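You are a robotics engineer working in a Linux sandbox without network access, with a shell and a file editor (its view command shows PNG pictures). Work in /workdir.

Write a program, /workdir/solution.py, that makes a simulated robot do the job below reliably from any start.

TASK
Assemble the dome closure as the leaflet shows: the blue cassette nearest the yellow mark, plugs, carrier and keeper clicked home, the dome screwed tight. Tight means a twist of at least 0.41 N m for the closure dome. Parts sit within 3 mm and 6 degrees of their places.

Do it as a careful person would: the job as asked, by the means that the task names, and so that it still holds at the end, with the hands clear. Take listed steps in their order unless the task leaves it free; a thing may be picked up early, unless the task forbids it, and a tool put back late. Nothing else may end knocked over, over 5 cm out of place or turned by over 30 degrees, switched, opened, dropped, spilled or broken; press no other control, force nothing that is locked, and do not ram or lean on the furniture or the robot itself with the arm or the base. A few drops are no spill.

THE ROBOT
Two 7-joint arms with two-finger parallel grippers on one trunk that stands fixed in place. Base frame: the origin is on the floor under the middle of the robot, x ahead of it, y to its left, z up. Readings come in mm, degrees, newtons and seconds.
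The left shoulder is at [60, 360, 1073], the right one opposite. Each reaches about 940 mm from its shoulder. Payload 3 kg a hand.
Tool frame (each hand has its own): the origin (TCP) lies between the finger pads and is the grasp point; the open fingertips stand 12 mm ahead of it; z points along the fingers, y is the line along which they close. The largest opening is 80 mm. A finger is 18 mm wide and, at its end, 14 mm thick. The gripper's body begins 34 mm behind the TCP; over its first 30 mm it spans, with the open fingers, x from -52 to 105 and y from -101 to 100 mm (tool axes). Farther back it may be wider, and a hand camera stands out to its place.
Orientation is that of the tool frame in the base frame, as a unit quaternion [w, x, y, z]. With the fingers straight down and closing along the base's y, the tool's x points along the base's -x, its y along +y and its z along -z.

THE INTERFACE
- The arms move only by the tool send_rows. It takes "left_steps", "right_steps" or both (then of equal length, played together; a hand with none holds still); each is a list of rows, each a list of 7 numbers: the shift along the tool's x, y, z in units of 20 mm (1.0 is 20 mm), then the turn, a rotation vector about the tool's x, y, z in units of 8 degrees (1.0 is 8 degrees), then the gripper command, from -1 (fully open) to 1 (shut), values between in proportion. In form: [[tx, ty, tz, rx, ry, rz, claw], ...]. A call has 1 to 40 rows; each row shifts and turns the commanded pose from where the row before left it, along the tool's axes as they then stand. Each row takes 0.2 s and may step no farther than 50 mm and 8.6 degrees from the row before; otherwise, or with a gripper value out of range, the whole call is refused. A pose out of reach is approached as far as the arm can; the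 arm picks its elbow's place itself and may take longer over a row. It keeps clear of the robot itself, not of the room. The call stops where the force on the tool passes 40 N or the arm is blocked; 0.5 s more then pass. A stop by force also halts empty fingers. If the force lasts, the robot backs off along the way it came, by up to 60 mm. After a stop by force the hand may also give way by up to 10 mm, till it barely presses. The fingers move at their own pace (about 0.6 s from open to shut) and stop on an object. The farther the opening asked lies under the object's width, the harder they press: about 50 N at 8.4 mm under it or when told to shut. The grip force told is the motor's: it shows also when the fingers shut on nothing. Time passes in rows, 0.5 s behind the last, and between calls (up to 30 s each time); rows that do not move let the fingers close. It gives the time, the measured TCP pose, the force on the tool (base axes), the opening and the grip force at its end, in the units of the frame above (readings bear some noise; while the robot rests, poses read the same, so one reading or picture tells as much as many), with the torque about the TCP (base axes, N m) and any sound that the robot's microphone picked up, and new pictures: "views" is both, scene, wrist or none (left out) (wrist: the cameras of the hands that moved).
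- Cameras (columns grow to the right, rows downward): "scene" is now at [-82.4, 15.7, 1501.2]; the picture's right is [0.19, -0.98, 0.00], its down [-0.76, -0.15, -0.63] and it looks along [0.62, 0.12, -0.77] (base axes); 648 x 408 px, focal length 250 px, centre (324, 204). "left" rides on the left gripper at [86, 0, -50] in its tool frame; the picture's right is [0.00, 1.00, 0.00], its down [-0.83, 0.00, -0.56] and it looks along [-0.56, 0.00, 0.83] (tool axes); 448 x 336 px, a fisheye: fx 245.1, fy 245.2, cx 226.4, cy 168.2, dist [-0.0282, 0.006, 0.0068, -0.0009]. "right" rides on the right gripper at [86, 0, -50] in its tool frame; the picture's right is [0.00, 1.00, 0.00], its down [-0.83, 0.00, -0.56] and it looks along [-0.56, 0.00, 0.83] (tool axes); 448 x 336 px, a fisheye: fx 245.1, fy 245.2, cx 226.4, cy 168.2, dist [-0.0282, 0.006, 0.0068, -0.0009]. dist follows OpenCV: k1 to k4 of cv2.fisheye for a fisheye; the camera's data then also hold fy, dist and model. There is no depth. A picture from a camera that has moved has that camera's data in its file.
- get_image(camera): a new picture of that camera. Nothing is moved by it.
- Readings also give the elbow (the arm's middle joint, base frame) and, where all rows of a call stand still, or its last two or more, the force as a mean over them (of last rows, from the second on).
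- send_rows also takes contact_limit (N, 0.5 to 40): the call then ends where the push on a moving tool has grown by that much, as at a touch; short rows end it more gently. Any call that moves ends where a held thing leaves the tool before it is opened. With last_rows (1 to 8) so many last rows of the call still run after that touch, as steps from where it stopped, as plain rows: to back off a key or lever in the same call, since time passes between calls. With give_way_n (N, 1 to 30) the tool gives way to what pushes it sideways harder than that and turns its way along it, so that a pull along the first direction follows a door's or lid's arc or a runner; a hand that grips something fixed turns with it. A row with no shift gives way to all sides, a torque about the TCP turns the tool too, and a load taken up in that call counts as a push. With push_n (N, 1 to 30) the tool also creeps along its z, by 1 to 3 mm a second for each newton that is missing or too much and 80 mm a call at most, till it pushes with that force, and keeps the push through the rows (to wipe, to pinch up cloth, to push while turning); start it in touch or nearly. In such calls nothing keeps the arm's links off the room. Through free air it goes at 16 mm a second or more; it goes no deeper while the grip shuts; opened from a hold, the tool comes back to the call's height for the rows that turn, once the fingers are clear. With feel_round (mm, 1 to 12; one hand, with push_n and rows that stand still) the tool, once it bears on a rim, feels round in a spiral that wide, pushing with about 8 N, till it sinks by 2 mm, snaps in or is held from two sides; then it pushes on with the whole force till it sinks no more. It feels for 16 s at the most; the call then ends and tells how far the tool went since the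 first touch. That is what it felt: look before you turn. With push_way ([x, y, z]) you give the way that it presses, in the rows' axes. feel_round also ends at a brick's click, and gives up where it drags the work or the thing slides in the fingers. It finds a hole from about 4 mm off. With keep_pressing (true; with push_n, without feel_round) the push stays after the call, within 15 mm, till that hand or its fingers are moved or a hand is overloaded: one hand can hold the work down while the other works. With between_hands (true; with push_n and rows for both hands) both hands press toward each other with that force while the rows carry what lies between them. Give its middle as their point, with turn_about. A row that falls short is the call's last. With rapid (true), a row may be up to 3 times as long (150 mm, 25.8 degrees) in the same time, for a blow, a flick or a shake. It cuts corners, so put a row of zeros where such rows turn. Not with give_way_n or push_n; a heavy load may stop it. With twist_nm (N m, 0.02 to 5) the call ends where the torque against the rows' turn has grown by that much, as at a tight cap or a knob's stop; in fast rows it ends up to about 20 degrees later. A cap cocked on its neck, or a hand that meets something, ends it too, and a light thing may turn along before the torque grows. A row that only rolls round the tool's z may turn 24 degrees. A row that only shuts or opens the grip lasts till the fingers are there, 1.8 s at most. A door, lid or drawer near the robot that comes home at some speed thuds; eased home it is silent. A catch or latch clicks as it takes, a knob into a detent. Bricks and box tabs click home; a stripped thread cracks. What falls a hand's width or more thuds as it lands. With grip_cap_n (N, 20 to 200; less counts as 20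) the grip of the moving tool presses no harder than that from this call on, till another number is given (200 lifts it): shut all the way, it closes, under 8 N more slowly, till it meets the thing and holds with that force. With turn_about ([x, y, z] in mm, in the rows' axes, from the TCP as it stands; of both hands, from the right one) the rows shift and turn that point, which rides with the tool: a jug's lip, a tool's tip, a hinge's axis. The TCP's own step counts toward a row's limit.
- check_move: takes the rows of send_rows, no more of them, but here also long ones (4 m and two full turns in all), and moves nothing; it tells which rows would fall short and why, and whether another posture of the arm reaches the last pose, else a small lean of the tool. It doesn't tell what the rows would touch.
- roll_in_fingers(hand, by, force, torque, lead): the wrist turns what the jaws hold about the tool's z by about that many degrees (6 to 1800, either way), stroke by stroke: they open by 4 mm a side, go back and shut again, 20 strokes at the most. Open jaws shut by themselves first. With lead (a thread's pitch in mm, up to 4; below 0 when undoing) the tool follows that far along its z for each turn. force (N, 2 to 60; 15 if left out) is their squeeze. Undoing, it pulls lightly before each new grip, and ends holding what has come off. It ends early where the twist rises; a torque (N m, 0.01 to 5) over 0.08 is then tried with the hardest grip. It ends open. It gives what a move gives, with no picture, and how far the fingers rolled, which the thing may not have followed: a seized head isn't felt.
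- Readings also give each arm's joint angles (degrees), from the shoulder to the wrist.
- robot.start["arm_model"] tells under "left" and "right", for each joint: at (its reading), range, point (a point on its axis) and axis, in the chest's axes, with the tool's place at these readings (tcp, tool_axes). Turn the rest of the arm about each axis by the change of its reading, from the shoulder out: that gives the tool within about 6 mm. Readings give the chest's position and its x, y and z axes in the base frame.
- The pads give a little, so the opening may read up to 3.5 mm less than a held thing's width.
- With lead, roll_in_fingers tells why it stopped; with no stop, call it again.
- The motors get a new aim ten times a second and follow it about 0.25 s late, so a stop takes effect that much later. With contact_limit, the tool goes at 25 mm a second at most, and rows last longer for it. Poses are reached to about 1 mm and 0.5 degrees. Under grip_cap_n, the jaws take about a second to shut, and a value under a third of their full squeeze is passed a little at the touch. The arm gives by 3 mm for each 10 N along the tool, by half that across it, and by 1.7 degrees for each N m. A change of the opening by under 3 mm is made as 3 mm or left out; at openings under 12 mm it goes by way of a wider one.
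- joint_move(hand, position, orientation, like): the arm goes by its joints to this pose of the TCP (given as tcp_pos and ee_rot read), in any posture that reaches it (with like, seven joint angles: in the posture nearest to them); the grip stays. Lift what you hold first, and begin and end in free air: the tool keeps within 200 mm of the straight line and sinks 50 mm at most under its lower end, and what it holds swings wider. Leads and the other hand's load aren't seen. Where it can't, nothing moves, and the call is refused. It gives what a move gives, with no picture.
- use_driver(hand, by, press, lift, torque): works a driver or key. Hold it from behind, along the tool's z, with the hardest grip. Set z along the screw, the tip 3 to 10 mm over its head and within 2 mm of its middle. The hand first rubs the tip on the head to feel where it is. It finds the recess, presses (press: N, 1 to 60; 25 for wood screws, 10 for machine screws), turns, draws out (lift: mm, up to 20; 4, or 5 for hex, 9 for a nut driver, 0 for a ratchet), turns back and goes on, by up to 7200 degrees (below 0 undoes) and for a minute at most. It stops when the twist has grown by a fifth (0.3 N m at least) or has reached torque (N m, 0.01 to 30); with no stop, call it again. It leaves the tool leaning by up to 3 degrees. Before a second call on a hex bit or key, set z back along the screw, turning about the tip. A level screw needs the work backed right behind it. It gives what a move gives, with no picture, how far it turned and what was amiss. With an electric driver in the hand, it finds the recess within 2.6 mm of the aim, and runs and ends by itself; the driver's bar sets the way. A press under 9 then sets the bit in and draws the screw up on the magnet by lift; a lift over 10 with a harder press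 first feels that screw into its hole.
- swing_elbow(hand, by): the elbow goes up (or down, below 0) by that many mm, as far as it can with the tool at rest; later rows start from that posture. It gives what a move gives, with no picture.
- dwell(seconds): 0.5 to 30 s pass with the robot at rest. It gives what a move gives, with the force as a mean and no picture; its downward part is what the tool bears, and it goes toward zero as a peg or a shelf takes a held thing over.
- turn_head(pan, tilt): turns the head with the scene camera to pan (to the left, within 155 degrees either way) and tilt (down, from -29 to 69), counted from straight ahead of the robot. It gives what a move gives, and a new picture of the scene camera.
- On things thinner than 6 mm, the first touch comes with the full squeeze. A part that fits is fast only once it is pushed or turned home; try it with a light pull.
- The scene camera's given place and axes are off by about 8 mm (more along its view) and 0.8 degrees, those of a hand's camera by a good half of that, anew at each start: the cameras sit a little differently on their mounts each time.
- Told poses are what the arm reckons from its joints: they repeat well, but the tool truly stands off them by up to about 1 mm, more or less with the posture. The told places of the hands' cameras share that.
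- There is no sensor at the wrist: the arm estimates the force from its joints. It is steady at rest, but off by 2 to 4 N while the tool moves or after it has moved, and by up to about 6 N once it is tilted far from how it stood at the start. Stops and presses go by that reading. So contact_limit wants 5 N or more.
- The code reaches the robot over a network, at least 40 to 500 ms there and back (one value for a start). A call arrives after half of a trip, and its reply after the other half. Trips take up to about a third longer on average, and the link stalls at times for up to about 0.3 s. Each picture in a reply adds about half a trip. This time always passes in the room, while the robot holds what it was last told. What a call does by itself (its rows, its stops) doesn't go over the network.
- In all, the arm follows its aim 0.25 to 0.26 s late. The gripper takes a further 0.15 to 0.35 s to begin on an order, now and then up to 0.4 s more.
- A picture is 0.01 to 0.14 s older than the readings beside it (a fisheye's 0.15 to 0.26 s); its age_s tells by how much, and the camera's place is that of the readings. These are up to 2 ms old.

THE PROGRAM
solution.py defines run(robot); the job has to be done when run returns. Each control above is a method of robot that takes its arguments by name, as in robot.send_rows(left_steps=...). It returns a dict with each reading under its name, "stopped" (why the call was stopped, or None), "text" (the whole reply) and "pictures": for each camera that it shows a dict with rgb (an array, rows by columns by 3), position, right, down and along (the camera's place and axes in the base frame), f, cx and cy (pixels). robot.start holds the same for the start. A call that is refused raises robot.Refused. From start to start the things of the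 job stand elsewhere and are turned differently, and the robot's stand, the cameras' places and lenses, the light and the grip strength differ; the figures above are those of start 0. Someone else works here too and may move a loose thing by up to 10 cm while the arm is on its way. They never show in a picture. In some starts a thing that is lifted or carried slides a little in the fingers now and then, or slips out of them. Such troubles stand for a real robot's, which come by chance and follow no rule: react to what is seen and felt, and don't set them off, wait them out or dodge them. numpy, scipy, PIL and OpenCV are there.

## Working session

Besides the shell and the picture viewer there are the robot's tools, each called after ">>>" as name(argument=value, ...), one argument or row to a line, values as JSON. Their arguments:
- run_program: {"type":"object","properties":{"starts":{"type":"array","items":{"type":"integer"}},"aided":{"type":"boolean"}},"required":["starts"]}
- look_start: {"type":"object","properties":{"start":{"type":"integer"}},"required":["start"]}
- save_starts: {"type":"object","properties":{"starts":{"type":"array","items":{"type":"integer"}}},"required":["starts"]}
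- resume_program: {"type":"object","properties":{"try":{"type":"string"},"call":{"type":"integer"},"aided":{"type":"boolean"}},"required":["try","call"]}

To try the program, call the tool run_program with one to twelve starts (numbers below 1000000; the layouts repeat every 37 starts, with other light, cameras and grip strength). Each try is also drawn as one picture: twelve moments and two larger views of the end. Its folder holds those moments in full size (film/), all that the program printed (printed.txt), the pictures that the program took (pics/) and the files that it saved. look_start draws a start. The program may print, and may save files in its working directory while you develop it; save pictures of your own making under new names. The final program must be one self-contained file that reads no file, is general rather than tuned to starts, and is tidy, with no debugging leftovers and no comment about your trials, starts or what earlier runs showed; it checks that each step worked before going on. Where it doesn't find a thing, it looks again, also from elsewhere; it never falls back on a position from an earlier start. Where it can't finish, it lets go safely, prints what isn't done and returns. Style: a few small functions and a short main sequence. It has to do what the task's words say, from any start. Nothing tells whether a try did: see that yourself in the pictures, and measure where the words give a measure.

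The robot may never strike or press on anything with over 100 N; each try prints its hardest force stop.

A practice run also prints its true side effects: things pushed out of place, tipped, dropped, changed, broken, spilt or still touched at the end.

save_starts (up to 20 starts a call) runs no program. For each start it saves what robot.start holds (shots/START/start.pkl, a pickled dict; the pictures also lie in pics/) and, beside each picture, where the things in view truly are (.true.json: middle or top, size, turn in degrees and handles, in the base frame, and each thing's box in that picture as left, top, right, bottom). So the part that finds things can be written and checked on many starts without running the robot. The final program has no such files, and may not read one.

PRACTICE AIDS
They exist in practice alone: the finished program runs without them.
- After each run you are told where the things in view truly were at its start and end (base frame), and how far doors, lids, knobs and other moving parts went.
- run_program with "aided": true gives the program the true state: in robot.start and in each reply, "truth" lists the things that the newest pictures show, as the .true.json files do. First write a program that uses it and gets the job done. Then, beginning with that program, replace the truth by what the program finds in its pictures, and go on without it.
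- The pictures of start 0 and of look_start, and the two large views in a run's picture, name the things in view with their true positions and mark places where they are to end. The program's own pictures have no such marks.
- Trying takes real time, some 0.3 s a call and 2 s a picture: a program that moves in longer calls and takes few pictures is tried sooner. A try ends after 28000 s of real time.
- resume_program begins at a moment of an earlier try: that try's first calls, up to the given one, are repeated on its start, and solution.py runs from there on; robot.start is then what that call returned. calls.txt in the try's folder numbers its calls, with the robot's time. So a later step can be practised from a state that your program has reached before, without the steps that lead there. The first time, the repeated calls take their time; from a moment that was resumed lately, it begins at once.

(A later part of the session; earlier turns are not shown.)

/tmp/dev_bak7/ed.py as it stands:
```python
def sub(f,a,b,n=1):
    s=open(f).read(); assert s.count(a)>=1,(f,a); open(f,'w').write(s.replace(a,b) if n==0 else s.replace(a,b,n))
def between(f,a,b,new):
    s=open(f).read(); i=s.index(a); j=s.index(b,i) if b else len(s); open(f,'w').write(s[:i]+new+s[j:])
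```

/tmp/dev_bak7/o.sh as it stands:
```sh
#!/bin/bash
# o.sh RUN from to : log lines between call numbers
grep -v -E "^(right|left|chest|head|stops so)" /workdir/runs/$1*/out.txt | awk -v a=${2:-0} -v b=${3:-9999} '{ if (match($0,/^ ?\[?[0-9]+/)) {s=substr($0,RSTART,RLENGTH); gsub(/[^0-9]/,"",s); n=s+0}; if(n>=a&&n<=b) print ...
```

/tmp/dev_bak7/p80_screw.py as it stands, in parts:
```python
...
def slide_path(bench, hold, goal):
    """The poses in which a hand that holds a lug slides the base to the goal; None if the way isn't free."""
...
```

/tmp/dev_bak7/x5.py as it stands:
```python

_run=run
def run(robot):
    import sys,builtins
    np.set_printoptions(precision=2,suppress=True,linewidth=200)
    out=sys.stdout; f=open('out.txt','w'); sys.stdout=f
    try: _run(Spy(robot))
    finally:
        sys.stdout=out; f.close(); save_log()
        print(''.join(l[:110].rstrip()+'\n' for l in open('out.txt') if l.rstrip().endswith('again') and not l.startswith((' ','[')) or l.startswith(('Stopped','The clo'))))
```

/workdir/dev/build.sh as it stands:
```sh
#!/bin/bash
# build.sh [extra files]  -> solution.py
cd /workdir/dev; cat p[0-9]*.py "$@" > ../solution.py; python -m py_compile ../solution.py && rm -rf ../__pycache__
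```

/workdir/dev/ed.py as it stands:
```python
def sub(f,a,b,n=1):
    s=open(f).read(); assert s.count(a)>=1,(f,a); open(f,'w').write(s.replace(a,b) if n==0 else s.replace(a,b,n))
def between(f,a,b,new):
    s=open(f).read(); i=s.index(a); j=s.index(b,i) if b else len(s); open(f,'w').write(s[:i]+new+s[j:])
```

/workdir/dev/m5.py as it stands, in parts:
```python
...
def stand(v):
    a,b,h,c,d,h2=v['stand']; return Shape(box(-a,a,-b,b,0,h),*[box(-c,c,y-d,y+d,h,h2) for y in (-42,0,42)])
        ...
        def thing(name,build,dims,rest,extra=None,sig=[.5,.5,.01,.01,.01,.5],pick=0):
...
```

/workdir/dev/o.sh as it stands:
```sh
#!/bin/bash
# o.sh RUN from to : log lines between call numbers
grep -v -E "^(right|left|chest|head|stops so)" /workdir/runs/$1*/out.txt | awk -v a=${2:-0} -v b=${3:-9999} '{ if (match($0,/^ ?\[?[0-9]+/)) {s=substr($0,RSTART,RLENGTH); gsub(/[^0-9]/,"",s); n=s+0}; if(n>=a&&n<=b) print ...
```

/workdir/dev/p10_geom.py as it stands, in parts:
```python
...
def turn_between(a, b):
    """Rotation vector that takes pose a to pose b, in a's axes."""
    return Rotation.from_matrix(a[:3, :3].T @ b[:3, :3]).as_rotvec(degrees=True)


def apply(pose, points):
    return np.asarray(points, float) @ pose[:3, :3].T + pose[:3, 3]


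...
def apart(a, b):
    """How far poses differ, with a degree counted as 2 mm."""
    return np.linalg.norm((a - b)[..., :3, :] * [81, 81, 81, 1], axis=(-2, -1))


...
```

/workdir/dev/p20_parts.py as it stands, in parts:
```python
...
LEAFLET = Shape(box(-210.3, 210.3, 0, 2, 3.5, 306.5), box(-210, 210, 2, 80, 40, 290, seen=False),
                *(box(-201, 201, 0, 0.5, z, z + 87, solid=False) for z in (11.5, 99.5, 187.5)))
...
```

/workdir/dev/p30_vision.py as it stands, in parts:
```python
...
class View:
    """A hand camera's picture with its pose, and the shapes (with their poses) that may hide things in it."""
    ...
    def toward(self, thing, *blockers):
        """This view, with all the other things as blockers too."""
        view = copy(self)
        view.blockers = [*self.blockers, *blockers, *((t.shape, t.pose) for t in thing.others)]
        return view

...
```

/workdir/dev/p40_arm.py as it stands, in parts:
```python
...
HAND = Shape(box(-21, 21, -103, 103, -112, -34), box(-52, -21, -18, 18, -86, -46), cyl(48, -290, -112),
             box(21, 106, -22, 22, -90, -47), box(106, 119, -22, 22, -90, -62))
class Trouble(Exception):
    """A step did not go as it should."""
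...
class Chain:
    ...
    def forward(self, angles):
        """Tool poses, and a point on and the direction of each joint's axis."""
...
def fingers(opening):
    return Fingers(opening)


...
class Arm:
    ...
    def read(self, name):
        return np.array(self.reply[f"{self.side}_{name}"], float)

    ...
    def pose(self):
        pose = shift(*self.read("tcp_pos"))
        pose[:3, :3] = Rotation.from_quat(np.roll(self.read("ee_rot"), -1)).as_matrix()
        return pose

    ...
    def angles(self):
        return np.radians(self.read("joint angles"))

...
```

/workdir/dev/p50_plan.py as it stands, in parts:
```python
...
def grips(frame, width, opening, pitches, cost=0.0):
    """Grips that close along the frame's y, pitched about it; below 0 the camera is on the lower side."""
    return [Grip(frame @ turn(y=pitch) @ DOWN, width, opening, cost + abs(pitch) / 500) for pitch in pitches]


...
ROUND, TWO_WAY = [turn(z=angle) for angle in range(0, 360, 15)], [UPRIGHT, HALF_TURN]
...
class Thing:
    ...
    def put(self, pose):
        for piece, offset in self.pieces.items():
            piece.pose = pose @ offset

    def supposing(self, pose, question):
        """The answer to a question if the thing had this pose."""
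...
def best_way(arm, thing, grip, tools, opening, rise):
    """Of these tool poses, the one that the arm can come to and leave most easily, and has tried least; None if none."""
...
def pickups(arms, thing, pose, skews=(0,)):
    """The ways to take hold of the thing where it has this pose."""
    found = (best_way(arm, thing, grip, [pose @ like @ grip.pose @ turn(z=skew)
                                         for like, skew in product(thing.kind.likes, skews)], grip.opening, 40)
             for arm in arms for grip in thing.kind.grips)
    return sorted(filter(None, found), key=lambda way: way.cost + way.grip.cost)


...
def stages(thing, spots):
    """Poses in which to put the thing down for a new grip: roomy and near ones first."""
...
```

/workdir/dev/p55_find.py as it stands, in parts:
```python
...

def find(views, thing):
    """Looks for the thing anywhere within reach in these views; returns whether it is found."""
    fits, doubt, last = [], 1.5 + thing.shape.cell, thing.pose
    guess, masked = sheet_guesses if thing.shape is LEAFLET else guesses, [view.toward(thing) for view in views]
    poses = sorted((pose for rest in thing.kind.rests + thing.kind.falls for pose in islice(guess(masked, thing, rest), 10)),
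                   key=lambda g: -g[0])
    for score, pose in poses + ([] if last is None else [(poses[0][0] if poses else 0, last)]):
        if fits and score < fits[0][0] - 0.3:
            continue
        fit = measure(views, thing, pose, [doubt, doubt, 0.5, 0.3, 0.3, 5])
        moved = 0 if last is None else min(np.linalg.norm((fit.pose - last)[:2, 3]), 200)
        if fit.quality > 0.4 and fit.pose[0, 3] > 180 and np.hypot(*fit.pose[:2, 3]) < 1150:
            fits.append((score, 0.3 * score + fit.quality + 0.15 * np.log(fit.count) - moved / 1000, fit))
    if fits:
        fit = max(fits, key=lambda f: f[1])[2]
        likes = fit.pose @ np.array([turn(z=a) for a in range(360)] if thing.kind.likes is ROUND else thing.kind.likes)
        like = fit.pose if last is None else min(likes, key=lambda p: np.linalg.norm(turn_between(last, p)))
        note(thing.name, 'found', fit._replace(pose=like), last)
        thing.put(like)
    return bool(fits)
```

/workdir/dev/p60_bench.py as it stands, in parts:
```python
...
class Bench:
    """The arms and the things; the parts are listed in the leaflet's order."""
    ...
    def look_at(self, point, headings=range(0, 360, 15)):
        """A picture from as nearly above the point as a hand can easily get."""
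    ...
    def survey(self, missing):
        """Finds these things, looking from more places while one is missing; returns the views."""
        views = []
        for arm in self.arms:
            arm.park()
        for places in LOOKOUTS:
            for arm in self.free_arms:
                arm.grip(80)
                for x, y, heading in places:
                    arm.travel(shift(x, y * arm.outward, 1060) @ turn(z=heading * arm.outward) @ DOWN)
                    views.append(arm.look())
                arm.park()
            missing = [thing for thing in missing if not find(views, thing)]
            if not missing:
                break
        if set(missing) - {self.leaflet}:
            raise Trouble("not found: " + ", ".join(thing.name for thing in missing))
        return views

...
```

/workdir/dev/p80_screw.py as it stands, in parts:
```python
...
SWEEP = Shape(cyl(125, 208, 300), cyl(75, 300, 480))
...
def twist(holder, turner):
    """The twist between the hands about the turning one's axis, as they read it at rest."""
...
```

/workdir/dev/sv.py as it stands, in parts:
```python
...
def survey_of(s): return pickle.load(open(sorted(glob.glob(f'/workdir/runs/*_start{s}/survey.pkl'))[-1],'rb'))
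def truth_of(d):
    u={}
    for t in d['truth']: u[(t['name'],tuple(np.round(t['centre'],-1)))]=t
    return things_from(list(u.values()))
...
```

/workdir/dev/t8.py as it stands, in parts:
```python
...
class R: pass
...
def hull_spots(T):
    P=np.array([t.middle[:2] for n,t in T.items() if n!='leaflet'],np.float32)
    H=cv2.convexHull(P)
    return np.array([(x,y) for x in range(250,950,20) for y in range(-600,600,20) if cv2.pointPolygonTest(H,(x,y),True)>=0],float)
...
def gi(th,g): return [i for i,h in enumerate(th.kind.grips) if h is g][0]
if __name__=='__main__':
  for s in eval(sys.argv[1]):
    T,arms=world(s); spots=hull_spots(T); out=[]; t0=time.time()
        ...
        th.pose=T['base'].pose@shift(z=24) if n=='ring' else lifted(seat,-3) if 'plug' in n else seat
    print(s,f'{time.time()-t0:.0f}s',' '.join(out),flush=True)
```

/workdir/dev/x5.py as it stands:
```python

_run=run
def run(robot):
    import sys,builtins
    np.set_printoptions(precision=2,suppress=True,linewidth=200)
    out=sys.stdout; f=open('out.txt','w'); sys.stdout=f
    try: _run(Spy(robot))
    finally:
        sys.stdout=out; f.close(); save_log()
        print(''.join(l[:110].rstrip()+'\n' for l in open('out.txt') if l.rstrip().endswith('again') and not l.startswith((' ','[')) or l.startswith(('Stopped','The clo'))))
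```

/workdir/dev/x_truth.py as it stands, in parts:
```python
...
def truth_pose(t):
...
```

```bash
cd /workdir/dev; export OMP_NUM_THREADS=1 OPENBLAS_NUM_THREADS=1; cat > /tmp/e.py <<'EOF'
import sys; sys.path.insert(0,'/workdir/dev')
from ed import *
between('p80_screw.py','def screw_ways(','def twist(','''def forearm(way):
    return np.linspace(*way.arm.chain.forward(way.angles[None])[1][0, 3:5], 20)


def screw_ways(bench):
    """A way to hold one of the base's lugs and one for the other hand to turn the knob, well apart; None if none."""
    base, dome, knob, pairs = bench.base, bench.dome, bench.dome.kind.grips[0], []
    tools = [dome.pose @ like @ knob.pose for like in ROUND]
    for hold in pickups(bench.arms, base, base.pose):
        turner = next(arm for arm in bench.arms if arm is not hold.arm)
        free = HAND.gap(hold.tool, SWEEP, base.pose) > 25 and np.hypot(*(forearm(hold) - dome.middle)[:, :2].T).min() > 190
        way = free and best_way(turner, dome, knob, tools, knob.opening, 150)
        gap = np.linalg.norm(forearm(hold)[:, None] - forearm(way), axis=2).min() if way else 0
        if gap > 195 and hold.cost + way.cost < 1.5:
            pairs.append((hold.cost + way.cost - min(gap, 260) / 100, hold, way))
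    return min(pairs, key=itemgetter(0))[1:] if pairs else None


''')
EOF
python /tmp/e.py; cat > w7.py <<'EOF'
# is there a way to screw, at once or after a slide, in every layout?
exec(open('/workdir/dev/t8.py').read().split("if __name__=='__main__':\n  for s")[0])
for s in eval(sys.argv[1]):
    d=survey_of(s); T=truth_of(d); r=R(); r.start=d['start']; b=Bench(r); t0=time.time(); b.spots=hull_spots(T)
    b.stand.mounted={}; b.stand.pose=T['stand'].pose
    if 'leaflet' in T: b.leaflet.pose=T['leaflet'].pose
    b.base.mounted={p:p.seat for p in b.parts}; b.base.put(T['base'].pose); base=b.base
    w=screw_ways(b); txt='none'
    if w: txt=f'direct {w[0].arm.side}{gi(base,w[0].grip)}'
    else:
        holds=pickups(b.arms,base,base.pose)
        goals=sorted(stages(base,b.spots),key=lambda goal: abs(turn_between(base.pose,goal)[2])//50); n=0
        for goal,hold in product(goals,holds):
            n+=1; path=slide_path(base,hold,goal) if apart(base.pose,goal)>50 else None
            if path is not None and base.supposing(goal,lambda:screw_ways(b)):
                txt=f'slide {n}/{len(goals)}x{len(holds)} {hold.arm.side}{gi(base,hold.grip)} to {goal[:2,3]} by {turn_between(base.pose,goal)[2]:.0f}'; break
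    print(s,f'{time.time()-t0:.0f}s',base.pose[:2,3],txt,flush=True)
EOF
timeout 560 python w7.py "range(37,74)"
```

```text
37 1s [559. 185.] direct right0
38 2s [558. 102.] direct right0
39 3s [638. 127.] slide 1/36x6 left0 to [510.   0.] by 44
40 2s [621. 102.] direct left0
41 2s [500. -16.] direct left0
42 2s [690.  21.] direct left0
43 3s [688.  65.] slide 1/36x2 left3 to [530. -20.] by -42
44 11s [323. 148.] slide 6/36x5 left0 to [510.   0.] by 38
45 2s [696.  -9.] direct right0
46 2s [589.  64.] direct right0
47 2s [589. 157.] direct right0
48 3s [676.  60.] direct right0
49 2s [677.  -1.] direct left0
50 5s [568.  50.] slide 1/36x3 right3 to [530. -20.] by 27
51 5s [708. 138.] slide 1/36x2 left3 to [570.   0.] by 16
52 5s [763.  75.] slide 1/36x2 left3 to [510.   0.] by 39
53 2s [542.  72.] direct right0
54 2s [648.  24.] direct right0
55 1s [578.  95.] direct right0
56 2s [ 543. -271.] direct left0
57 1s [641.  44.] direct left0
58 1s [577.   5.] direct right0
59 2s [549.  68.] direct right0
60 5s [594.  64.] slide 1/36x6 left0 to [510.   0.] by -47
61 1s [676. 169.] direct right0
62 5s [679.  17.] slide 1/36x3 left3 to [510. -20.] by -42
63 2s [520.  73.] direct right0
64 2s [586.  55.] direct right0
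65 2s [596.  96.] direct right0
66 2s [560.  -5.] direct right0
67 2s [566. 105.] direct right0
68 2s [615. 119.] direct right0
69 2s [469.  45.] direct right0
70 4s [675. 221.] slide 1/36x4 right3 to [570.  60.] by -9
71 4s [735.  89.] slide 1/36x6 left3 to [510. -40.] by -46
72 4s [523.  64.] slide 1/36x5 left0 to [570.  20.] by 43
73 3s [707.  33.] slide 1/36x4 left3 to [510. -20.] by 22
```

```bash
cd /workdir/dev; export OMP_NUM_THREADS=1 OPENBLAS_NUM_THREADS=1; ./o.sh 037_start68 490 575 170; ./o.sh 037_start43 130 290 170 | grep -v tracked; cat /tmp/b0.txt /tmp/b1.txt | sort
```

```text
 505 dome found q0.83 n190 [-0.5 0.9 -0.2 0.2 -0. -0. ] E[1. -1. -0.]
 505 PLAN dome right [5] 3.5 [522. 20. 787. -127.3 0. 127.3]
 511 dome tracked q0.80 n141 [-0.5 0.5 -0.3 0.1 -0. -0. ] E[0. -0. -0.]
 514 dome tracked q0.67 n78 [-0.3 -0.3 0.5 0. 0. -0. ] E[0. -1. -0.]
 517 dome held q0.48 n81 [0. 0.4 0.2 -0.3 -1.2 -0.1] E[-0. -1. 0.]
 517 dome loose q0.70 n80 [-0.3 1. 1.1 0.2 -0.9 -0.3] E[-1. -1. -0.]
dome: stopped (right hand): the held thing left the tool; the commanded pose is now the measured one; trying again
[519] TROUBLE [300.4 660.1 1129.7] F[-0. -3. -0.] w41.5 
[519] TROUBLE [745.7 -116.2 850.5] F[-1. -1. 1.] w0.0 stopped (right hand): the held thing left the tool; the commanded pose is now the measured one
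 538 base found q0.58 n1049 [0.7 -0.1 -0. 0.1 0. 0.2] E[1. -0. -0.]
 554 dome found q0.78 n217 [-14. -17.9 -65.7 -19.4 -8.4 -0.1] E[1. -1. -0.]
 554 PLAN dome left [5] 3.7 [522. 20. 787. -127.3 0. 127.3]
 571 dome tracked q0.83 n150 [-1.3 0.5 -0.3 -0.4 0.1 -0. ] E[-0. 0. -0.]
 574 dome tracked q0.75 n124 [-0.2 -0.1 0.6 0. 0. -0. ] E[-0. 0. 0.]
 130 first plug held q0.70 n92 [0.1 0. 0.2 0. -0.4 -0. ] E[-1. -0. -0.]
 130 first plug loose q0.80 n94 [-0.7 0.1 0.8 0. -0.4 -0. ] E[-1. -1. -0.]
 132 first plug held q0.70 n92 [0. 0. 0.2 -0. -0.5 0. ] E[-1. -0. -0.]
 132 first plug loose q0.79 n94 [-1.2 0.2 1. -0. 0.1 0. ] E[-1. -2. 0.]
[134] in (0, 0) [711.9 91.4 807.4] F[2. -1. 2.] w14.3 touch 
 134 off [0. -0.1 1.4 -0.3 -0.1 -0.2]
[135] push12 [711.9 91.4 807.2] F[-2. 1. 11.] w14.3 
[136] push22 [712.4 91.4 807.1] F[-6. 3. 21.] w14.5 
[137] push30 [712.6 91.5 807. ] F[-9. 4. 29.] w14.5 
[138] shove [713.4 92.1 805.4] F[-2. 2. 6.] w14.5 heard: snap | the force on the tool passed i
 156 second plug found q0.69 n144 [5.8 22.8 0. -166.1 0. -0. ] E[1. 1. -0.]
 156 PLAN second plug right [0] 4.0 [470. 90.8 748. 69.3 69.3 -69.3]
 169 second plug held q0.22 n92 [0.1 0.1 0.1 -0. 0.2 0. ] E[-3. 0. -0.]
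 169 second plug loose q0.22 n85 [0.4 0.1 0.3 -0. -0. 0. ] E[-3. 1. -0.]
second plug: the second plug isn't seen in the fingers as it was taken; trying again
[169] TROUBLE [299.9 660.1 1130. ] F[2. -1. 1.] w25.5 
[169] TROUBLE [897.9 -154. 802.5] F[-1. 0. -2.] w14.5 
 198 base found q0.54 n798 [1.4 0.7 0.1 0. 0. 0.5] E[-0. 0. -0.]
 204 second plug found q0.70 n130 [4.4 -4. -0.1 17.8 -0. -0. ] E[-1. -0. -0.]
 204 PLAN second plug left [0] 1.0 direct
 217 second plug held q0.75 n103 [-0.1 -0.2 -0. 0.1 -0.3 -0. ] E[-1. 0. -1.]
 217 second plug loose q0.76 n105 [-1.2 -0.2 0.6 0.1 0.7 -0.1] E[-1. 0. -2.]
 224 second plug held q0.70 n101 [-0.1 -0.1 0.1 0. -1. 0. ] E[-0. 0. 0.]
 224 second plug loose q0.83 n105 [-1.2 -0.2 0.9 0.1 -1.5 -0.1] E[-2. -1. 0.]
 226 second plug held q0.00 n0 [0. -0. 0. -0. -0. 0.] E[0. 0. -0.]
 226 second plug loose q0.00 n0 [0. -0. 0. -0. -0. 0.] E[0. 0. -0.]
[228] in (0, 0) [673.9 52.3 807.5] F[1. 0. 4.] w14.6 touch 
 228 off [-0.5 -0. 1.7 -0.2 0. -0. ]
[229] push12 [674.2 52. 807.3] F[-2. 1. 11.] w14.6 
[230] push22 [674.3 52. 807.1] F[-6. 3. 21.] w14.6 
[231] push30 [674.2 52.1 805.7] F[-9. 4. 29.] w14.6 heard: snap
 239 carrier found q0.72 n354 [1. -1.9 -0. 0. 4.3 0. ] E[-0. 0. -0.]
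 239 PLAN carrier left [0] 0.7 direct
 252 carrier held q0.72 n298 [-0.1 0. -0.1 0.1 -0.1 -0.2] E[0. 0. -0.]
 252 carrier loose q0.73 n298 [-0. 0. -0.1 0.1 -0.1 -0.2] E[0. 1. -0.]
 261 carrier held q0.58 n298 [-0.1 -0.1 -0.2 0.3 -0.4 -0.1] E[0. 0. 0.]
 261 carrier loose q0.66 n298 [0.1 0. -0.8 0.1 -0.3 -0.1] E[1. 0. 1.]
 263 carrier held q0.55 n289 [-0.1 -0.1 -0.1 0.2 -0.4 0. ] E[-1. 0. -0.]
 263 carrier loose q0.58 n289 [0.2 -0. -0.6 0.2 -0.5 -0. ] E[-0. 0. 0.]
[265] in (0, 0) [694. 70.4 846.6] F[2. -1. 2.] w58.0 touch 
 265 off [-0.2 0.5 6. -0.1 -0.2 -0.1]
[266] push12 [694.3 70.4 846.5] F[-2. 1. 11.] w58.0 
[267] push22 [695. 70.4 844.8] F[-5. 4. 20.] w58.0 
[268] push30 [695. 70.5 840.9] F[-7. 6. 27.] w58.0 heard: snap
 277 stand found q0.59 n709 [-1.7 -0.8 0. -0. 0. 0.1] E[-0. 1. -0.]
 277 PLAN green cassette right [0] 0.6 direct
030_start37 36s
030_start38 33s
030_start41 26s
030_start42 36s
030_start43 36s
030_start44 34s
030_start45 39s
030_start46 43s
031_start38 51s
031_start41 45s
```

```bash
sleep 560; cat /tmp/b0.txt /tmp/b1.txt | sort | tail -n +11
```

```text
031_start43 49s second plug:1mm,157deg,q0.62
031_start47 47s base:2mm,1deg,q0.48
031_start48 38s
031_start49 36s
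031_start50 28s
031_start51 40s base:2mm,1deg,q0.42 carrier:2mm,5deg,q0.41 first plug:2mm,13deg,q0.58 second plug:3mm,90deg,q0.56
031_start52 38s base:3mm,1deg,q0.45 dome:5mm,2deg,q0.47
031_start54 36s
034_start39 37s
034_start40 26s
034_start43 37s carrier:3mm,1deg,q0.52 second plug:1mm,157deg,q0.63
034_start52 42s dome:MISS
034_start53 29s leaflet:MISS
034_start55 30s keeper:4mm,8deg,q0.46
034_start56 30s dome:MISS
034_start57 31s
034_start58 37s
034_start59 23s
036_start55 35s
036_start56 27s dome:4mm,5deg,q0.50
036_start60 34s
036_start61 34s
036_start62 40s
036_start63 31s
036_start64 43s
036_start65 33s
036_start66 41s
036_start70 36s
037_start43 34s carrier:1mm,5deg,q0.40 second plug:1mm,157deg,q0.65
037_start47 33s
037_start54 38s
037_start56 32s dome:MISS
037_start67 36s
037_start68 31s first plug:0mm,15deg,q0.68
037_start71 39s
```

```bash
cd /workdir/dev; export OMP_NUM_THREADS=1 OPENBLAS_NUM_THREADS=1; cat > /tmp/e.py <<'EOF'
import sys; sys.path.insert(0,'/workdir/dev')
from ed import *
between('p55_find.py','def find(','        if fits and score','''def candidates(views, thing):
    """The best guesses for each way in which the thing may rest, with their scores; the best first."""
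    guess, views = sheet_guesses if thing.shape is LEAFLET else guesses, [view.toward(thing) for view in views]
    return sorted((g for rest in thing.kind.rests + thing.kind.falls for g in islice(guess(views, thing, rest), 10)),
                  key=itemgetter(0), reverse=True)


def find(views, thing):
    """Looks for the thing anywhere within reach in these views; returns whether it is found."""
    fits, doubt, last, poses = [], 1.5 + thing.shape.cell, thing.pose, candidates(views, thing)
    for score, pose in poses + ([] if last is None else [(poses[0][0] if poses else 0, last)]):
''')
between('p60_bench.py','        if set(missing) - {self.leaflet}:','        return views','''        for thing in (t for t in missing if t is not self.leaflet):
            hints = [apply(pose, thing.shape.mid) for score, pose in candidates(views, thing)[:3] if score > 0.7]
            if not any(find(self.look_at(hint), thing) for hint in hints):
                raise Trouble(f"the {thing.name} isn't found")
''')
sub('p60_bench.py','"""Finds these things, looking from more places while one is missing; returns the views."""','"""Finds these things, looking from more places and at last from close by while one is missing; returns the views."""')
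EOF
python /tmp/e.py; cat /tmp/b0.txt /tmp/b1.txt | sort | tail -n 4; cat > w8.py <<'EOF'
exec(open('/workdir/dev/rp.py').read())
S=pickle.load(open('/workdir/dev/surveys.pkl','rb'))
for k in ['037_start67','031_start51','034_start55','037_start56']:
    d=S[k]; r=R(); r.start=d['start']; b=Bench(r)
    u={(t['name'],tuple(np.round(t['centre'],-1))):t for t in d['truth']}; TR=[truth_pose(t) for t in u.values()]
    views=[View(l,p,[(fingers(round(w)),tp)]) for l,p,w,tp in d['views']]; out=[]
    for th in b.things:
        if th in b.cassettes: continue
        if th is not b.leaflet:
            c=[p for n,p in TR if n and n in th.name]
            print(k,th.name,[(round(float(s),2),int(min([np.linalg.norm(apply(p,th.shape.mid)-apply(q,th.shape.mid)) for p in c],default=-1))) for s,q in candidates(views,th)[:3]])
        find(views,th)
EOF
python w8.py
```

```text
037_start67 36s
037_start68 31s first plug:0mm,15deg,q0.68
037_start71 39s
037_start73 39s
037_start67 base [(1.11, 2), (1.11, 2), (1.09, 3)]
037_start67 dome [(1.18, 1), (1.13, 28), (1.07, 41)]
037_start67 stand [(1.05, 2), (1.05, 2), (0.84, 2)]
037_start67 carrier [(1.01, 1), (0.92, 0), (0.84, 5)]
037_start67 ring [(1.14, 1), (1.14, 1), (0.34, 384)]
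037_start67 keeper [(1.16, 1), (1.16, 1), (1.12, 3)]
037_start67 first plug [(1.12, 3), (1.12, 3), (1.11, 2)]
037_start67 second plug [(1.11, 2), (1.11, 2), (1.11, 3)]
031_start51 base [(1.14, 2), (1.14, 2), (1.09, 8)]
031_start51 dome [(0.98, 2), (0.98, 7), (0.95, 30)]
031_start51 stand [(1.1, 1), (1.1, 1), (1.08, 4)]
031_start51 carrier [(0.86, 4), (0.83, 18), (0.82, 18)]
031_start51 ring [(1.1, 2), (1.1, 2), (0.42, 84)]
031_start51 keeper [(1.13, 0), (1.13, 0), (1.04, 3)]
031_start51 first plug [(1.13, 3), (1.13, 3), (1.11, 3)]
031_start51 second plug [(1.13, 3), (1.13, 3), (1.11, 3)]
034_start55 base [(1.14, 1), (1.14, 1), (1.08, 3)]
034_start55 dome [(1.09, 3), (1.08, 1), (1.06, 30)]
034_start55 stand [(1.07, 2), (1.07, 2), (0.96, 0)]
034_start55 carrier [(0.98, 3), (0.77, 6), (0.75, 25)]
034_start55 ring [(0.93, 2), (0.93, 2), (0.35, 463)]
034_start55 keeper [(1.04, 3), (1.04, 3), (1.04, 5)]
034_start55 first plug [(1.08, 1), (1.07, 1), (1.07, 3)]
034_start55 second plug [(1.08, 1), (1.04, 0), (1.03, 1)]
037_start56 base [(1.14, 4), (1.14, 4), (1.01, 9)]
037_start56 dome [(0.99, 12), (0.96, 19), (0.77, 50)]
037_start56 stand [(1.08, 3), (1.08, 3), (1.06, 7)]
037_start56 carrier [(1.03, 0), (0.98, 2), (0.94, 4)]
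037_start56 ring [(1.1, 1), (1.1, 1), (0.35, 239)]
037_start56 keeper [(1.16, 1), (1.16, 1), (0.69, 453)]
037_start56 first plug [(1.12, 0), (1.09, 3), (1.09, 3)]
037_start56 second plug [(1.04, 1), (1.03, 3), (0.92, 3)]
```

```bash
cd /workdir/dev; pkill -f w4.py; ./build.sh x_truth.py x_log.py x5.py
```

```text
(no output)
```

>>> run_program(
  starts=[104,105,109,93,97,81,88,87,96,85,79,82],
  aided=true,
)

```text
start 104: the program ran to its end; ended at 1026 s after 604 calls; force stops 0; side effects: none; picture: runs/038_start104/film.png
truly, at the start (base frame, mm): closure base middle [566.0, 105.0, 766.0], turned 134.0 degrees; blue splice cassette middle [449.0, 251.0, 788.0], turned -66.0 degrees; orange splice cassette middle [488.0, 268.0, 788.0], turned -66.0 degrees; green splice cassette middle [411.0, 234.0, 788.0], turned -66.0 degrees; sealing ring middle [610.0, -129.0, 744.0], turned -109.0 degrees; port plug middle [694.0, 164.0, 748.0], turned -30.0 degrees; port plug middle [327.0, 135.0, 748.0], turned 130.0 degrees; cassette carrier middle [616.0, 205.0, 755.0], turned 48.0 degrees; cassette keeper middle [406.0, 87.0, 747.0], turned -176.0 degrees; closure dome middle [765.0, 36.0, 787.0], turned -19.0 degrees; slotted stand middle [449.0, 251.0, 753.0], turned -66.0 degrees; leaflet middle [853.0, 292.0, 873.0], turned -45.0 degrees
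truly, at the end (base frame, mm): closure base middle [566.0, 105.0, 766.0], turned 131.0 degrees; sealing ring middle [566.0, 105.0, 768.0], turned -23.0 degrees; closure dome middle [566.0, 105.0, 844.0], turned 60.0 degrees
ring: the ring isn't where it was; trying again
The closure is assembled and its dome is tight.

start 105: the program ran to its end; ended at 1215 s after 651 calls; force stops 1, the hardest at 42 N; side effects: none; picture: runs/038_start105/film.png
truly, at the start (base frame, mm): closure base middle [615.0, 119.0, 766.0], turned 66.0 degrees; blue splice cassette middle [459.0, 219.0, 788.0], turned -61.0 degrees; orange splice cassette middle [496.0, 239.0, 788.0], turned -61.0 degrees; green splice cassette middle [422.0, 198.0, 788.0], turned -61.0 degrees; sealing ring middle [615.0, -122.0, 744.0], turned 164.0 degrees; port plug middle [512.0, 348.0, 748.0], turned -3.0 degrees; port plug middle [550.0, 305.0, 748.0], turned 148.0 degrees; cassette carrier middle [377.0, 77.0, 755.0], turned -154.0 degrees; cassette keeper middle [481.0, -8.0, 747.0], turned 160.0 degrees; closure dome middle [820.0, -75.0, 787.0], turned -68.0 degrees; leaflet middle [743.0, 335.0, 873.0], turned -44.0 degrees; slotted stand middle [459.0, 219.0, 753.0], turned -61.0 degrees
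truly, at the end (base frame, mm): closure base middle [615.0, 117.0, 766.0], turned 66.0 degrees; sealing ring middle [616.0, 117.0, 768.0], turned 170.0 degrees; closure dome middle [615.0, 117.0, 844.0], turned -83.0 degrees
The closure is assembled and its dome is tight.

start 109: the program ran to its end; ended at 977 s after 578 calls; force stops 0; side effects: none; picture: runs/038_start109/film.png
truly, at the start (base frame, mm): closure base middle [523.0, 64.0, 766.0], turned 47.0 degrees; blue splice cassette middle [618.0, 247.0, 788.0], turned -40.0 degrees; orange splice cassette middle [645.0, 279.0, 788.0], turned -40.0 degrees; green splice cassette middle [590.0, 214.0, 788.0], turned -40.0 degrees; sealing ring middle [809.0, -147.0, 744.0], turned 41.0 degrees; port plug middle [737.0, 151.0, 748.0], turned 47.0 degrees; port plug middle [672.0, 131.0, 748.0], turned -160.0 degrees; cassette carrier middle [634.0, 2.0, 755.0], turned -138.0 degrees; cassette keeper middle [347.0, 163.0, 747.0], turned 20.0 degrees; closure dome middle [839.0, 39.0, 787.0], turned -50.0 degrees; slotted stand middle [618.0, 247.0, 753.0], turned -40.0 degrees; leaflet middle [871.0, 291.0, 873.0], turned -47.0 degrees
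truly, at the end (base frame, mm): closure base middle [530.0, 40.0, 766.0], turned 90.0 degrees; sealing ring middle [530.0, 40.0, 768.0], turned 33.0 degrees; closure dome middle [530.0, 40.0, 844.0], turned 140.0 degrees
The closure is assembled and its dome is tight.

start 93: the program ran to its end; ended at 1372 s after 714 calls; force stops 0; side effects: none; picture: runs/038_start93/film.png
truly, at the start (base frame, mm): closure base middle [543.0, -271.0, 766.0], turned -74.0 degrees; blue splice cassette middle [586.0, -86.0, 788.0], turned -91.0 degrees; orange splice cassette middle [628.0, -87.0, 788.0], turned -91.0 degrees; green splice cassette middle [544.0, -85.0, 788.0], turned -91.0 degrees; sealing ring middle [417.0, -488.0, 744.0], turned 91.0 degrees; port plug middle [286.0, -288.0, 748.0], turned 51.0 degrees; port plug middle [598.0, -413.0, 748.0], turned 95.0 degrees; cassette carrier middle [360.0, -150.0, 755.0], turned -86.0 degrees; cassette keeper middle [304.0, -366.0, 747.0], turned -101.0 degrees; closure dome middle [582.0, -531.0, 787.0], turned 75.0 degrees; slotted stand middle [586.0, -86.0, 753.0], turned -91.0 degrees
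truly, at the end (base frame, mm): closure base middle [369.0, -159.0, 766.0], turned -136.0 degrees; sealing ring middle [369.0, -159.0, 768.0], turned -174.0 degrees; closure dome middle [369.0, -159.0, 844.0], turned -131.0 degrees
first plug: the first plug isn't where it was; trying again
The closure is assembled and its dome is tight.

start 97: the program ran to its end; ended at 1082 s after 648 calls; force stops 0; side effects: none; picture: runs/038_start97/film.png
truly, at the start (base frame, mm): closure base middle [594.0, 64.0, 766.0], turned -133.0 degrees; blue splice cassette middle [535.0, 227.0, 788.0], turned -73.0 degrees; orange splice cassette middle [575.0, 239.0, 788.0], turned -73.0 degrees; green splice cassette middle [494.0, 214.0, 788.0], turned -73.0 degrees; sealing ring middle [725.0, -190.0, 744.0], turned -137.0 degrees; port plug middle [674.0, 24.0, 748.0], turned -112.0 degrees; port plug middle [749.0, 85.0, 748.0], turned 124.0 degrees; cassette carrier middle [429.0, 128.0, 755.0], turned 158.0 degrees; cassette keeper middle [427.0, -12.0, 747.0], turned -59.0 degrees; closure dome middle [810.0, -40.0, 787.0], turned 34.0 degrees; slotted stand middle [535.0, 227.0, 753.0], turned -73.0 degrees; leaflet middle [819.0, 285.0, 873.0], turned -42.0 degrees
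truly, at the end (base frame, mm): closure base middle [512.0, 1.0, 766.0], turned -180.0 degrees; sealing ring middle [512.0, 2.0, 768.0], turned 163.0 degrees; closure dome middle [512.0, 1.0, 844.0], turned -86.0 degrees
dome: stopped in row 2 (right hand): the arm was blocked (forearm on something outside); the commanded pose is
The closure is assembled and its dome is tight.

start 81: the program ran to its end; ended at 4524 s after 2913 calls; force stops 0; side effects: none; picture: runs/038_start81/film.png
truly, at the start (base frame, mm): closure base middle [323.0, 148.0, 766.0], turned -128.0 degrees; blue splice cassette middle [523.0, 289.0, 788.0], turned -55.0 degrees; orange splice cassette middle [557.0, 313.0, 788.0], turned -55.0 degrees; green splice cassette middle [489.0, 265.0, 788.0], turned -55.0 degrees; sealing ring middle [667.0, -74.0, 744.0], turned 85.0 degrees; port plug middle [519.0, -77.0, 748.0], turned 133.0 degrees; port plug middle [578.0, 70.0, 748.0], turned 19.0 degrees; cassette carrier middle [481.0, 101.0, 755.0], turned -1.0 degrees; cassette keeper middle [662.0, 171.0, 747.0], turned -31.0 degrees; closure dome middle [748.0, 64.0, 787.0], turned 43.0 degrees; slotted stand middle [523.0, 289.0, 753.0], turned -55.0 degrees; leaflet middle [747.0, 360.0, 873.0], turned -52.0 degrees
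truly, at the end (base frame, mm): closure base middle [649.0, -59.0, 766.0], turned 180.0 degrees; blue splice cassette middle [523.0, 289.0, 788.0], turned -55.0 degrees; orange splice cassette middle [557.0, 313.0, 788.0], turned -55.0 degrees; green splice cassette middle [375.0, 247.0, 764.0], turned 161.0 degrees; sealing ring middle [649.0, -59.0, 768.0], turned 14.0 degrees; port plug middle [649.0, -30.0, 795.0], turned -92.0 degrees; port plug middle [649.0, -88.0, 795.0], turned -59.0 degrees; cassette carrier middle [649.0, -60.0, 818.0], turned -180.0 degrees; cassette keeper middle [662.0, 171.0, 747.0], turned -31.0 degrees; closure dome middle [748.0, 64.0, 787.0], turned 43.0 degrees
carrier: the carrier isn't seen in the fingers as it was taken; trying again
carrier: stopped (right hand): the held thing left the tool; the commanded pose is now the measured one; tryin
green cassette: stopped (right hand): the held thing left the tool; the commanded pose is now the measured one
green cassette: the green cassette isn't found; trying again
green cassette: the green cassette isn't found; trying again
green cassette: the green cassette isn't found; trying again
green cassette: the green cassette isn't found; trying again
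green cassette: the green cassette isn't found; trying again
green cassette: the green cassette isn't found; trying again
green cassette: the green cassette isn't where it was; trying again
green cassette: the green cassette isn't found; trying again
green cassette: the green cassette isn't found; trying again
green cassette: the green cassette isn't found; trying again
green cassette: the green cassette isn't found; trying again
green cassette: the green cassette isn't where it was; trying again
green cassette: the green cassette isn't where it was; trying again
Stopped: the green cassette keeps failing. Not done: the green cassette isn't set in, the orange cassette isn'

start 88: the program ran to its end; ended at 1120 s after 583 calls; force stops 1, the hardest at 40 N; side effects: none; picture: runs/038_start88/film.png
truly, at the start (base frame, mm): closure base middle [708.0, 138.0, 766.0], turned 164.0 degrees; blue splice cassette middle [569.0, 254.0, 788.0], turned -60.0 degrees; orange splice cassette middle [605.0, 275.0, 788.0], turned -60.0 degrees; green splice cassette middle [532.0, 233.0, 788.0], turned -60.0 degrees; sealing ring middle [709.0, -141.0, 744.0], turned -151.0 degrees; port plug middle [510.0, 140.0, 748.0], turned -19.0 degrees; port plug middle [642.0, -25.0, 748.0], turned 26.0 degrees; cassette carrier middle [561.0, 56.0, 755.0], turned -19.0 degrees; cassette keeper middle [609.0, -92.0, 747.0], turned 37.0 degrees; closure dome middle [876.0, -19.0, 787.0], turned -165.0 degrees; slotted stand middle [569.0, 254.0, 753.0], turned -60.0 degrees
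truly, at the end (base frame, mm): closure base middle [569.0, 1.0, 766.0], turned -180.0 degrees; sealing ring middle [569.0, 1.0, 768.0], turned -61.0 degrees; closure dome middle [569.0, 1.0, 844.0], turned -100.0 degrees
ring: stopped in row 3 (right hand): the held thing left the tool; the commanded pose is now the measured one;
The closure is assembled and its dome is tight.

start 87: the program ran to its end; ended at 997 s after 535 calls; force stops 0; side effects: none; picture: runs/038_start87/film.png
truly, at the start (base frame, mm): closure base middle [568.0, 50.0, 766.0], turned -27.0 degrees; blue splice cassette middle [447.0, 183.0, 788.0], turned -38.0 degrees; orange splice cassette middle [473.0, 216.0, 788.0], turned -38.0 degrees; green splice cassette middle [421.0, 150.0, 788.0], turned -38.0 degrees; sealing ring middle [700.0, -81.0, 744.0], turned -30.0 degrees; port plug middle [621.0, 215.0, 748.0], turned 21.0 degrees; port plug middle [591.0, -159.0, 748.0], turned -151.0 degrees; cassette carrier middle [515.0, 359.0, 755.0], turned 147.0 degrees; cassette keeper middle [326.0, 101.0, 747.0], turned 155.0 degrees; closure dome middle [839.0, -1.0, 787.0], turned -134.0 degrees; slotted stand middle [447.0, 183.0, 753.0], turned -38.0 degrees; leaflet middle [766.0, 382.0, 873.0], turned -53.0 degrees
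truly, at the end (base frame, mm): closure base middle [531.0, -17.0, 766.0], turned -1.0 degrees; sealing ring middle [530.0, -18.0, 768.0], turned 69.0 degrees; closure dome middle [531.0, -17.0, 844.0], turned -71.0 degrees
The closure is assembled and its dome is tight.

start 96: the program ran to its end; ended at 1146 s after 681 calls; force stops 1, the hardest at 42 N; side effects: none; picture: runs/038_start96/film.png
truly, at the start (base frame, mm): closure base middle [549.0, 68.0, 766.0], turned 5.0 degrees; blue splice cassette middle [535.0, 217.0, 788.0], turned -62.0 degrees; orange splice cassette middle [572.0, 236.0, 788.0], turned -62.0 degrees; green splice cassette middle [498.0, 197.0, 788.0], turned -62.0 degrees; sealing ring middle [400.0, -188.0, 744.0], turned 71.0 degrees; port plug middle [370.0, 22.0, 748.0], turned -79.0 degrees; port plug middle [613.0, -228.0, 748.0], turned 108.0 degrees; cassette carrier middle [407.0, 189.0, 755.0], turned 96.0 degrees; cassette keeper middle [309.0, 58.0, 747.0], turned 49.0 degrees; closure dome middle [590.0, -96.0, 787.0], turned -13.0 degrees; slotted stand middle [535.0, 217.0, 753.0], turned -62.0 degrees; leaflet middle [812.0, 71.0, 873.0], turned -105.0 degrees
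truly, at the end (base frame, mm): closure base middle [552.0, 66.0, 766.0], turned 7.0 degrees; sealing ring middle [552.0, 66.0, 768.0], turned -63.0 degrees; closure dome middle [552.0, 66.0, 844.0], turned -64.0 degrees
ring: stopped (left hand): the held thing left the tool; the commanded pose is now the measured one; trying ag
The closure is assembled and its dome is tight.

start 85: the program ran to its end; ended at 1283 s after 721 calls; force stops 0; side effects: none; picture: runs/038_start85/film.png
truly, at the start (base frame, mm): closure base middle [676.0, 60.0, 766.0], turned -44.0 degrees; blue splice cassette middle [459.0, 166.0, 788.0], turned -34.0 degrees; orange splice cassette middle [483.0, 201.0, 788.0], turned -34.0 degrees; green splice cassette middle [435.0, 132.0, 788.0], turned -34.0 degrees; sealing ring middle [652.0, -188.0, 744.0], turned 125.0 degrees; port plug middle [671.0, 234.0, 748.0], turned -125.0 degrees; port plug middle [656.0, -68.0, 748.0], turned 45.0 degrees; cassette carrier middle [510.0, -25.0, 755.0], turned 100.0 degrees; cassette keeper middle [571.0, -115.0, 747.0], turned 42.0 degrees; closure dome middle [898.0, -59.0, 787.0], turned -101.0 degrees; slotted stand middle [459.0, 166.0, 753.0], turned -34.0 degrees; leaflet middle [825.0, 344.0, 873.0], turned -49.0 degrees
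truly, at the end (base frame, mm): closure base middle [674.0, 60.0, 766.0], turned -44.0 degrees; sealing ring middle [674.0, 59.0, 768.0], turned -94.0 degrees; closure dome middle [674.0, 60.0, 844.0], turned 43.0 degrees
ring: the ring isn't seen in the fingers as it was taken; trying again
second plug: stopped in row 5 (right hand): the held thing left the tool; the commanded pose is now the measur
The closure is assembled and its dome is tight.

start 79: the program ran to its end; ended at 965 s after 565 calls; force stops 0; side effects: none; picture: runs/038_start79/film.png
truly, at the start (base frame, mm): closure base middle [690.0, 21.0, 766.0], turned -60.0 degrees; blue splice cassette middle [553.0, 184.0, 788.0], turned -40.0 degrees; orange splice cassette middle [580.0, 217.0, 788.0], turned -40.0 degrees; green splice cassette middle [527.0, 152.0, 788.0], turned -40.0 degrees; sealing ring middle [545.0, -78.0, 744.0], turned 108.0 degrees; port plug middle [725.0, 155.0, 748.0], turned -158.0 degrees; port plug middle [506.0, 80.0, 748.0], turned 23.0 degrees; cassette carrier middle [727.0, -286.0, 755.0], turned -79.0 degrees; cassette keeper middle [770.0, -161.0, 747.0], turned 149.0 degrees; closure dome middle [922.0, -208.0, 787.0], turned -16.0 degrees; slotted stand middle [553.0, 184.0, 753.0], turned -40.0 degrees
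truly, at the end (base frame, mm): closure base middle [689.0, 21.0, 766.0], turned -61.0 degrees; sealing ring middle [688.0, 21.0, 768.0], turned -173.0 degrees; closure dome middle [689.0, 21.0, 844.0], turned 133.0 degrees
dome: the dome isn't seen in the fingers as it was taken; trying again
The closure is assembled and its dome is tight.

start 82: the program ran to its end; ended at 1076 s after 602 calls; force stops 0; side effects: none; picture: runs/038_start82/film.png
truly, at the start (base frame, mm): closure base middle [696.0, -9.0, 766.0], turned 138.0 degrees; blue splice cassette middle [568.0, 316.0, 788.0], turned -66.0 degrees; orange splice cassette middle [606.0, 333.0, 788.0], turned -66.0 degrees; green splice cassette middle [529.0, 299.0, 788.0], turned -66.0 degrees; sealing ring middle [754.0, 247.0, 744.0], turned -52.0 degrees; port plug middle [519.0, 135.0, 748.0], turned 45.0 degrees; port plug middle [538.0, -14.0, 748.0], turned -131.0 degrees; cassette carrier middle [644.0, 178.0, 755.0], turned -117.0 degrees; cassette keeper middle [808.0, -133.0, 747.0], turned 53.0 degrees; closure dome middle [894.0, 76.0, 787.0], turned -10.0 degrees; slotted stand middle [568.0, 316.0, 753.0], turned -66.0 degrees; leaflet middle [926.0, 364.0, 873.0], turned -51.0 degrees
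truly, at the end (base frame, mm): closure base middle [704.0, -1.0, 766.0], turned 138.0 degrees; sealing ring middle [704.0, -1.0, 768.0], turned -99.0 degrees; closure dome middle [704.0, -1.0, 844.0], turned 112.0 degrees
The closure is assembled and its dome is tight.
```

```bash
cd /workdir/dev; export OMP_NUM_THREADS=1 OPENBLAS_NUM_THREADS=1; ./o.sh 038_start81 60 700 170 | grep -v "tracked\|loose\|push\| off " | head -90
```

```text
 62 leaflet found q0.64 n3683 [669.6 302.9 740.1 -27.4 13.6 -51.8] 
 62 base found q0.51 n984 [323.7 147.9 740. 0. 0. 51.9] E[1. -0. -0.]
 62 dome found q0.78 n914 [796.8 11.1 787. -99.4 43.4 99.4] E[-0. -0. -0.]
 62 stand found q0.74 n1186 [522.6 288.9 740. -0. -0. -55.1] 
 62 carrier found q0.63 n686 [481.1 133.6 755. 90. -0.4 -0.4] E[-0. -1. -0.]
 62 ring found q0.72 n1399 [666.9 -74.3 740. -0. 0. -48. ] E[-0. -0. -0.]
 62 keeper found q0.82 n705 [662.1 170.4 739.9 -0. -0. -32.3] E[0. -1. -0.]
 62 first plug found q0.77 n527 [587.8 73.8 747.9 114.4 23.7 -114.4] E[-0. -1. -0.]
 62 second plug found q0.79 n299 [512.6 -69.2 747.8 37.6 84.2 -37.6] E[1. -0. -0.]
 62 mark [-0.01 0.44]
 71 ring found q0.81 n348 [0.3 0.2 0. 0. -0. 0. ] E[0. -0. -0.]
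 71 PLAN ring right [0] 0.8 direct
 82 ring held q0.77 n255 [-0.4 0.3 -0.1 0.2 -0.2 -0.7] E[1. -0. 0.]
 89 ring held q0.49 n258 [0.1 0.6 0.3 -0.6 0.2 0.1] E[-1. -1. 1.]
 91 ring held q0.69 n255 [0. 0. -0. 0. -0. 0.] E[0. 1. 1.]
 95 ring seated q0.67 n189 [0. 0.2 -0.2 -0.4 -0. -0. ] E[-0. -0. -0.]
 101 first plug found q0.72 n145 [0.2 -0.1 0. 2.9 -0. -0. ] E[-0. -0. -0.]
 101 PLAN first plug right [4] 2.7 [557.6 7.6 748. 100.8 41.8 -100.8]
 113 first plug held q0.61 n71 [-0.2 -0. -0.1 0. 0.2 0. ] E[1. 1. 0.]
 124 first plug found q0.69 n144 [0.7 -3.6 -0. -0.3 0. -0. ] E[-0. 0. 0.]
 124 PLAN first plug left [0] 1.8 direct
 147 first plug held q0.82 n94 [0. -0.1 -0.1 -0. 0.4 0. ] E[-0. 0. -0.]
 154 first plug held q0.79 n95 [0. -0.2 -0. -0. 0.2 0.1] E[-1. -0. 0.]
 156 first plug held q0.75 n95 [0. -0.2 -0. -0. 0.3 0.1] E[-0. 0. 0.]
[158] in (0, 0) [353.6 133.9 808.4] F[-3. 1. 3.] w14.4 touch 
 169 second plug found q0.82 n149 [-0.5 -0. 0.1 -1.3 0. -0. ] E[0. -0. -0.]
 169 PLAN second plug right [0] 0.9 direct
 192 second plug held q0.77 n94 [-0.1 0.2 -0.1 -0.1 0.3 0.1] E[0. 0. -1.]
 201 second plug held q0.83 n94 [-0.1 0.2 -0. -0.1 -0.2 0.1] E[-0. -0. 1.]
 203 second plug held q0.00 n0 [-0. 0. 0. -0. 0. -0.] E[-1. 1. 0.]
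[205] in (0, 0) [307.7 161.2 807.6] F[-3. 2. 4.] w14.4 touch 
 216 carrier found q0.54 n338 [0.5 -0. 0. 0. -0.2 0. ] E[0. -1. -0.]
 216 PLAN carrier right [0] 0.6 direct
 229 carrier held q0.24 n298 [-0.1 -0. -0. 0. -0.6 0. ] E[-0. 2. 21.]
carrier: the carrier isn't seen in the fingers as it was taken; trying again
[229] TROUBLE [300. 659.9 1130.1] F[0. 1. -1.] w80.1 
[229] TROUBLE [480.6 76.1 800.8] F[-1. 1. 1.] w57.0 
carrier: stopped (right hand): the held thing left the tool; the commanded pose is now the measured one; trying again
[238] TROUBLE [300. 659.9 1130.1] F[0. 1. -1.] w80.1 
[238] TROUBLE [487.5 -0. 844.1] F[1. 0. 2.] w12.0 stopped (right hand): the held thing left the tool; the commanded pose is now the measured one
 258 base found q0.59 n865 [0.4 0.1 -0. -0. 0. 0.1] E[-0. 0. 0.]
 264 carrier found q0.58 n314 [-11.1 -5.3 -87.9 -0. -5.9 0. ] E[0. -0. -0.]
 264 PLAN carrier left [0] 1.1 direct
 286 carrier held q0.48 n298 [0.1 -0.2 -0.1 0. -0. 0.1] E[-0. 0. -1.]
 294 carrier held q0.53 n298 [0. 0.4 0. -0.2 -0.1 -0.1] E[-2. 1. 1.]
 296 carrier held q0.51 n288 [0.1 -0.4 0. 0.2 -0.3 0.1] E[-1. 1. -0.]
[298] in (0, 0) [325.4 147.2 847.1] F[-1. 0. -2.] w57.9 touch 
 311 stand found q0.66 n707 [0.1 -0.1 -0.1 0. 0. 0.6] E[-0. -0. -0.]
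 311 PLAN green cassette right [0] 0.6 direct
 334 green cassette held q0.78 n113 [0. 0. 0. -0. -0.9 -0.1] E[1. 0. -0.]
green cassette: stopped (right hand): the held thing left the tool; the commanded pose is now the measured one; trying again
[336] TROUBLE [299.7 660.7 1130.3] F[1. 1. -0.] w80.1 
[336] TROUBLE [434.6 221.7 892.2] F[-0. 0. -0.] w15.3 stopped (right hand): the held thing left the tool; the commanded pose is now the measured one
 357 base found q0.55 n1099 [0.5 0. 0. -0. 0. -0.3] E[0. 0. -0.]
green cassette: the green cassette isn't found; trying again
[528] TROUBLE [390.9 257.2 940.2] F[-0. 2. -0.] w80.1 
[528] TROUBLE [300. -660.3 1129.9] F[0. 2. 2.] w80.1 
 534 CURVED left [299.5 660.5 1130.2 0.5 -179.7 -0. ] [338.5 134.3 940. 68.9 166.3 -0. ]
 542 base found q0.59 n1090 [0.1 -0.5 -0. -0. 0. 0.2] E[0. -0. -0.]
green cassette: the green cassette isn't found; trying again
```

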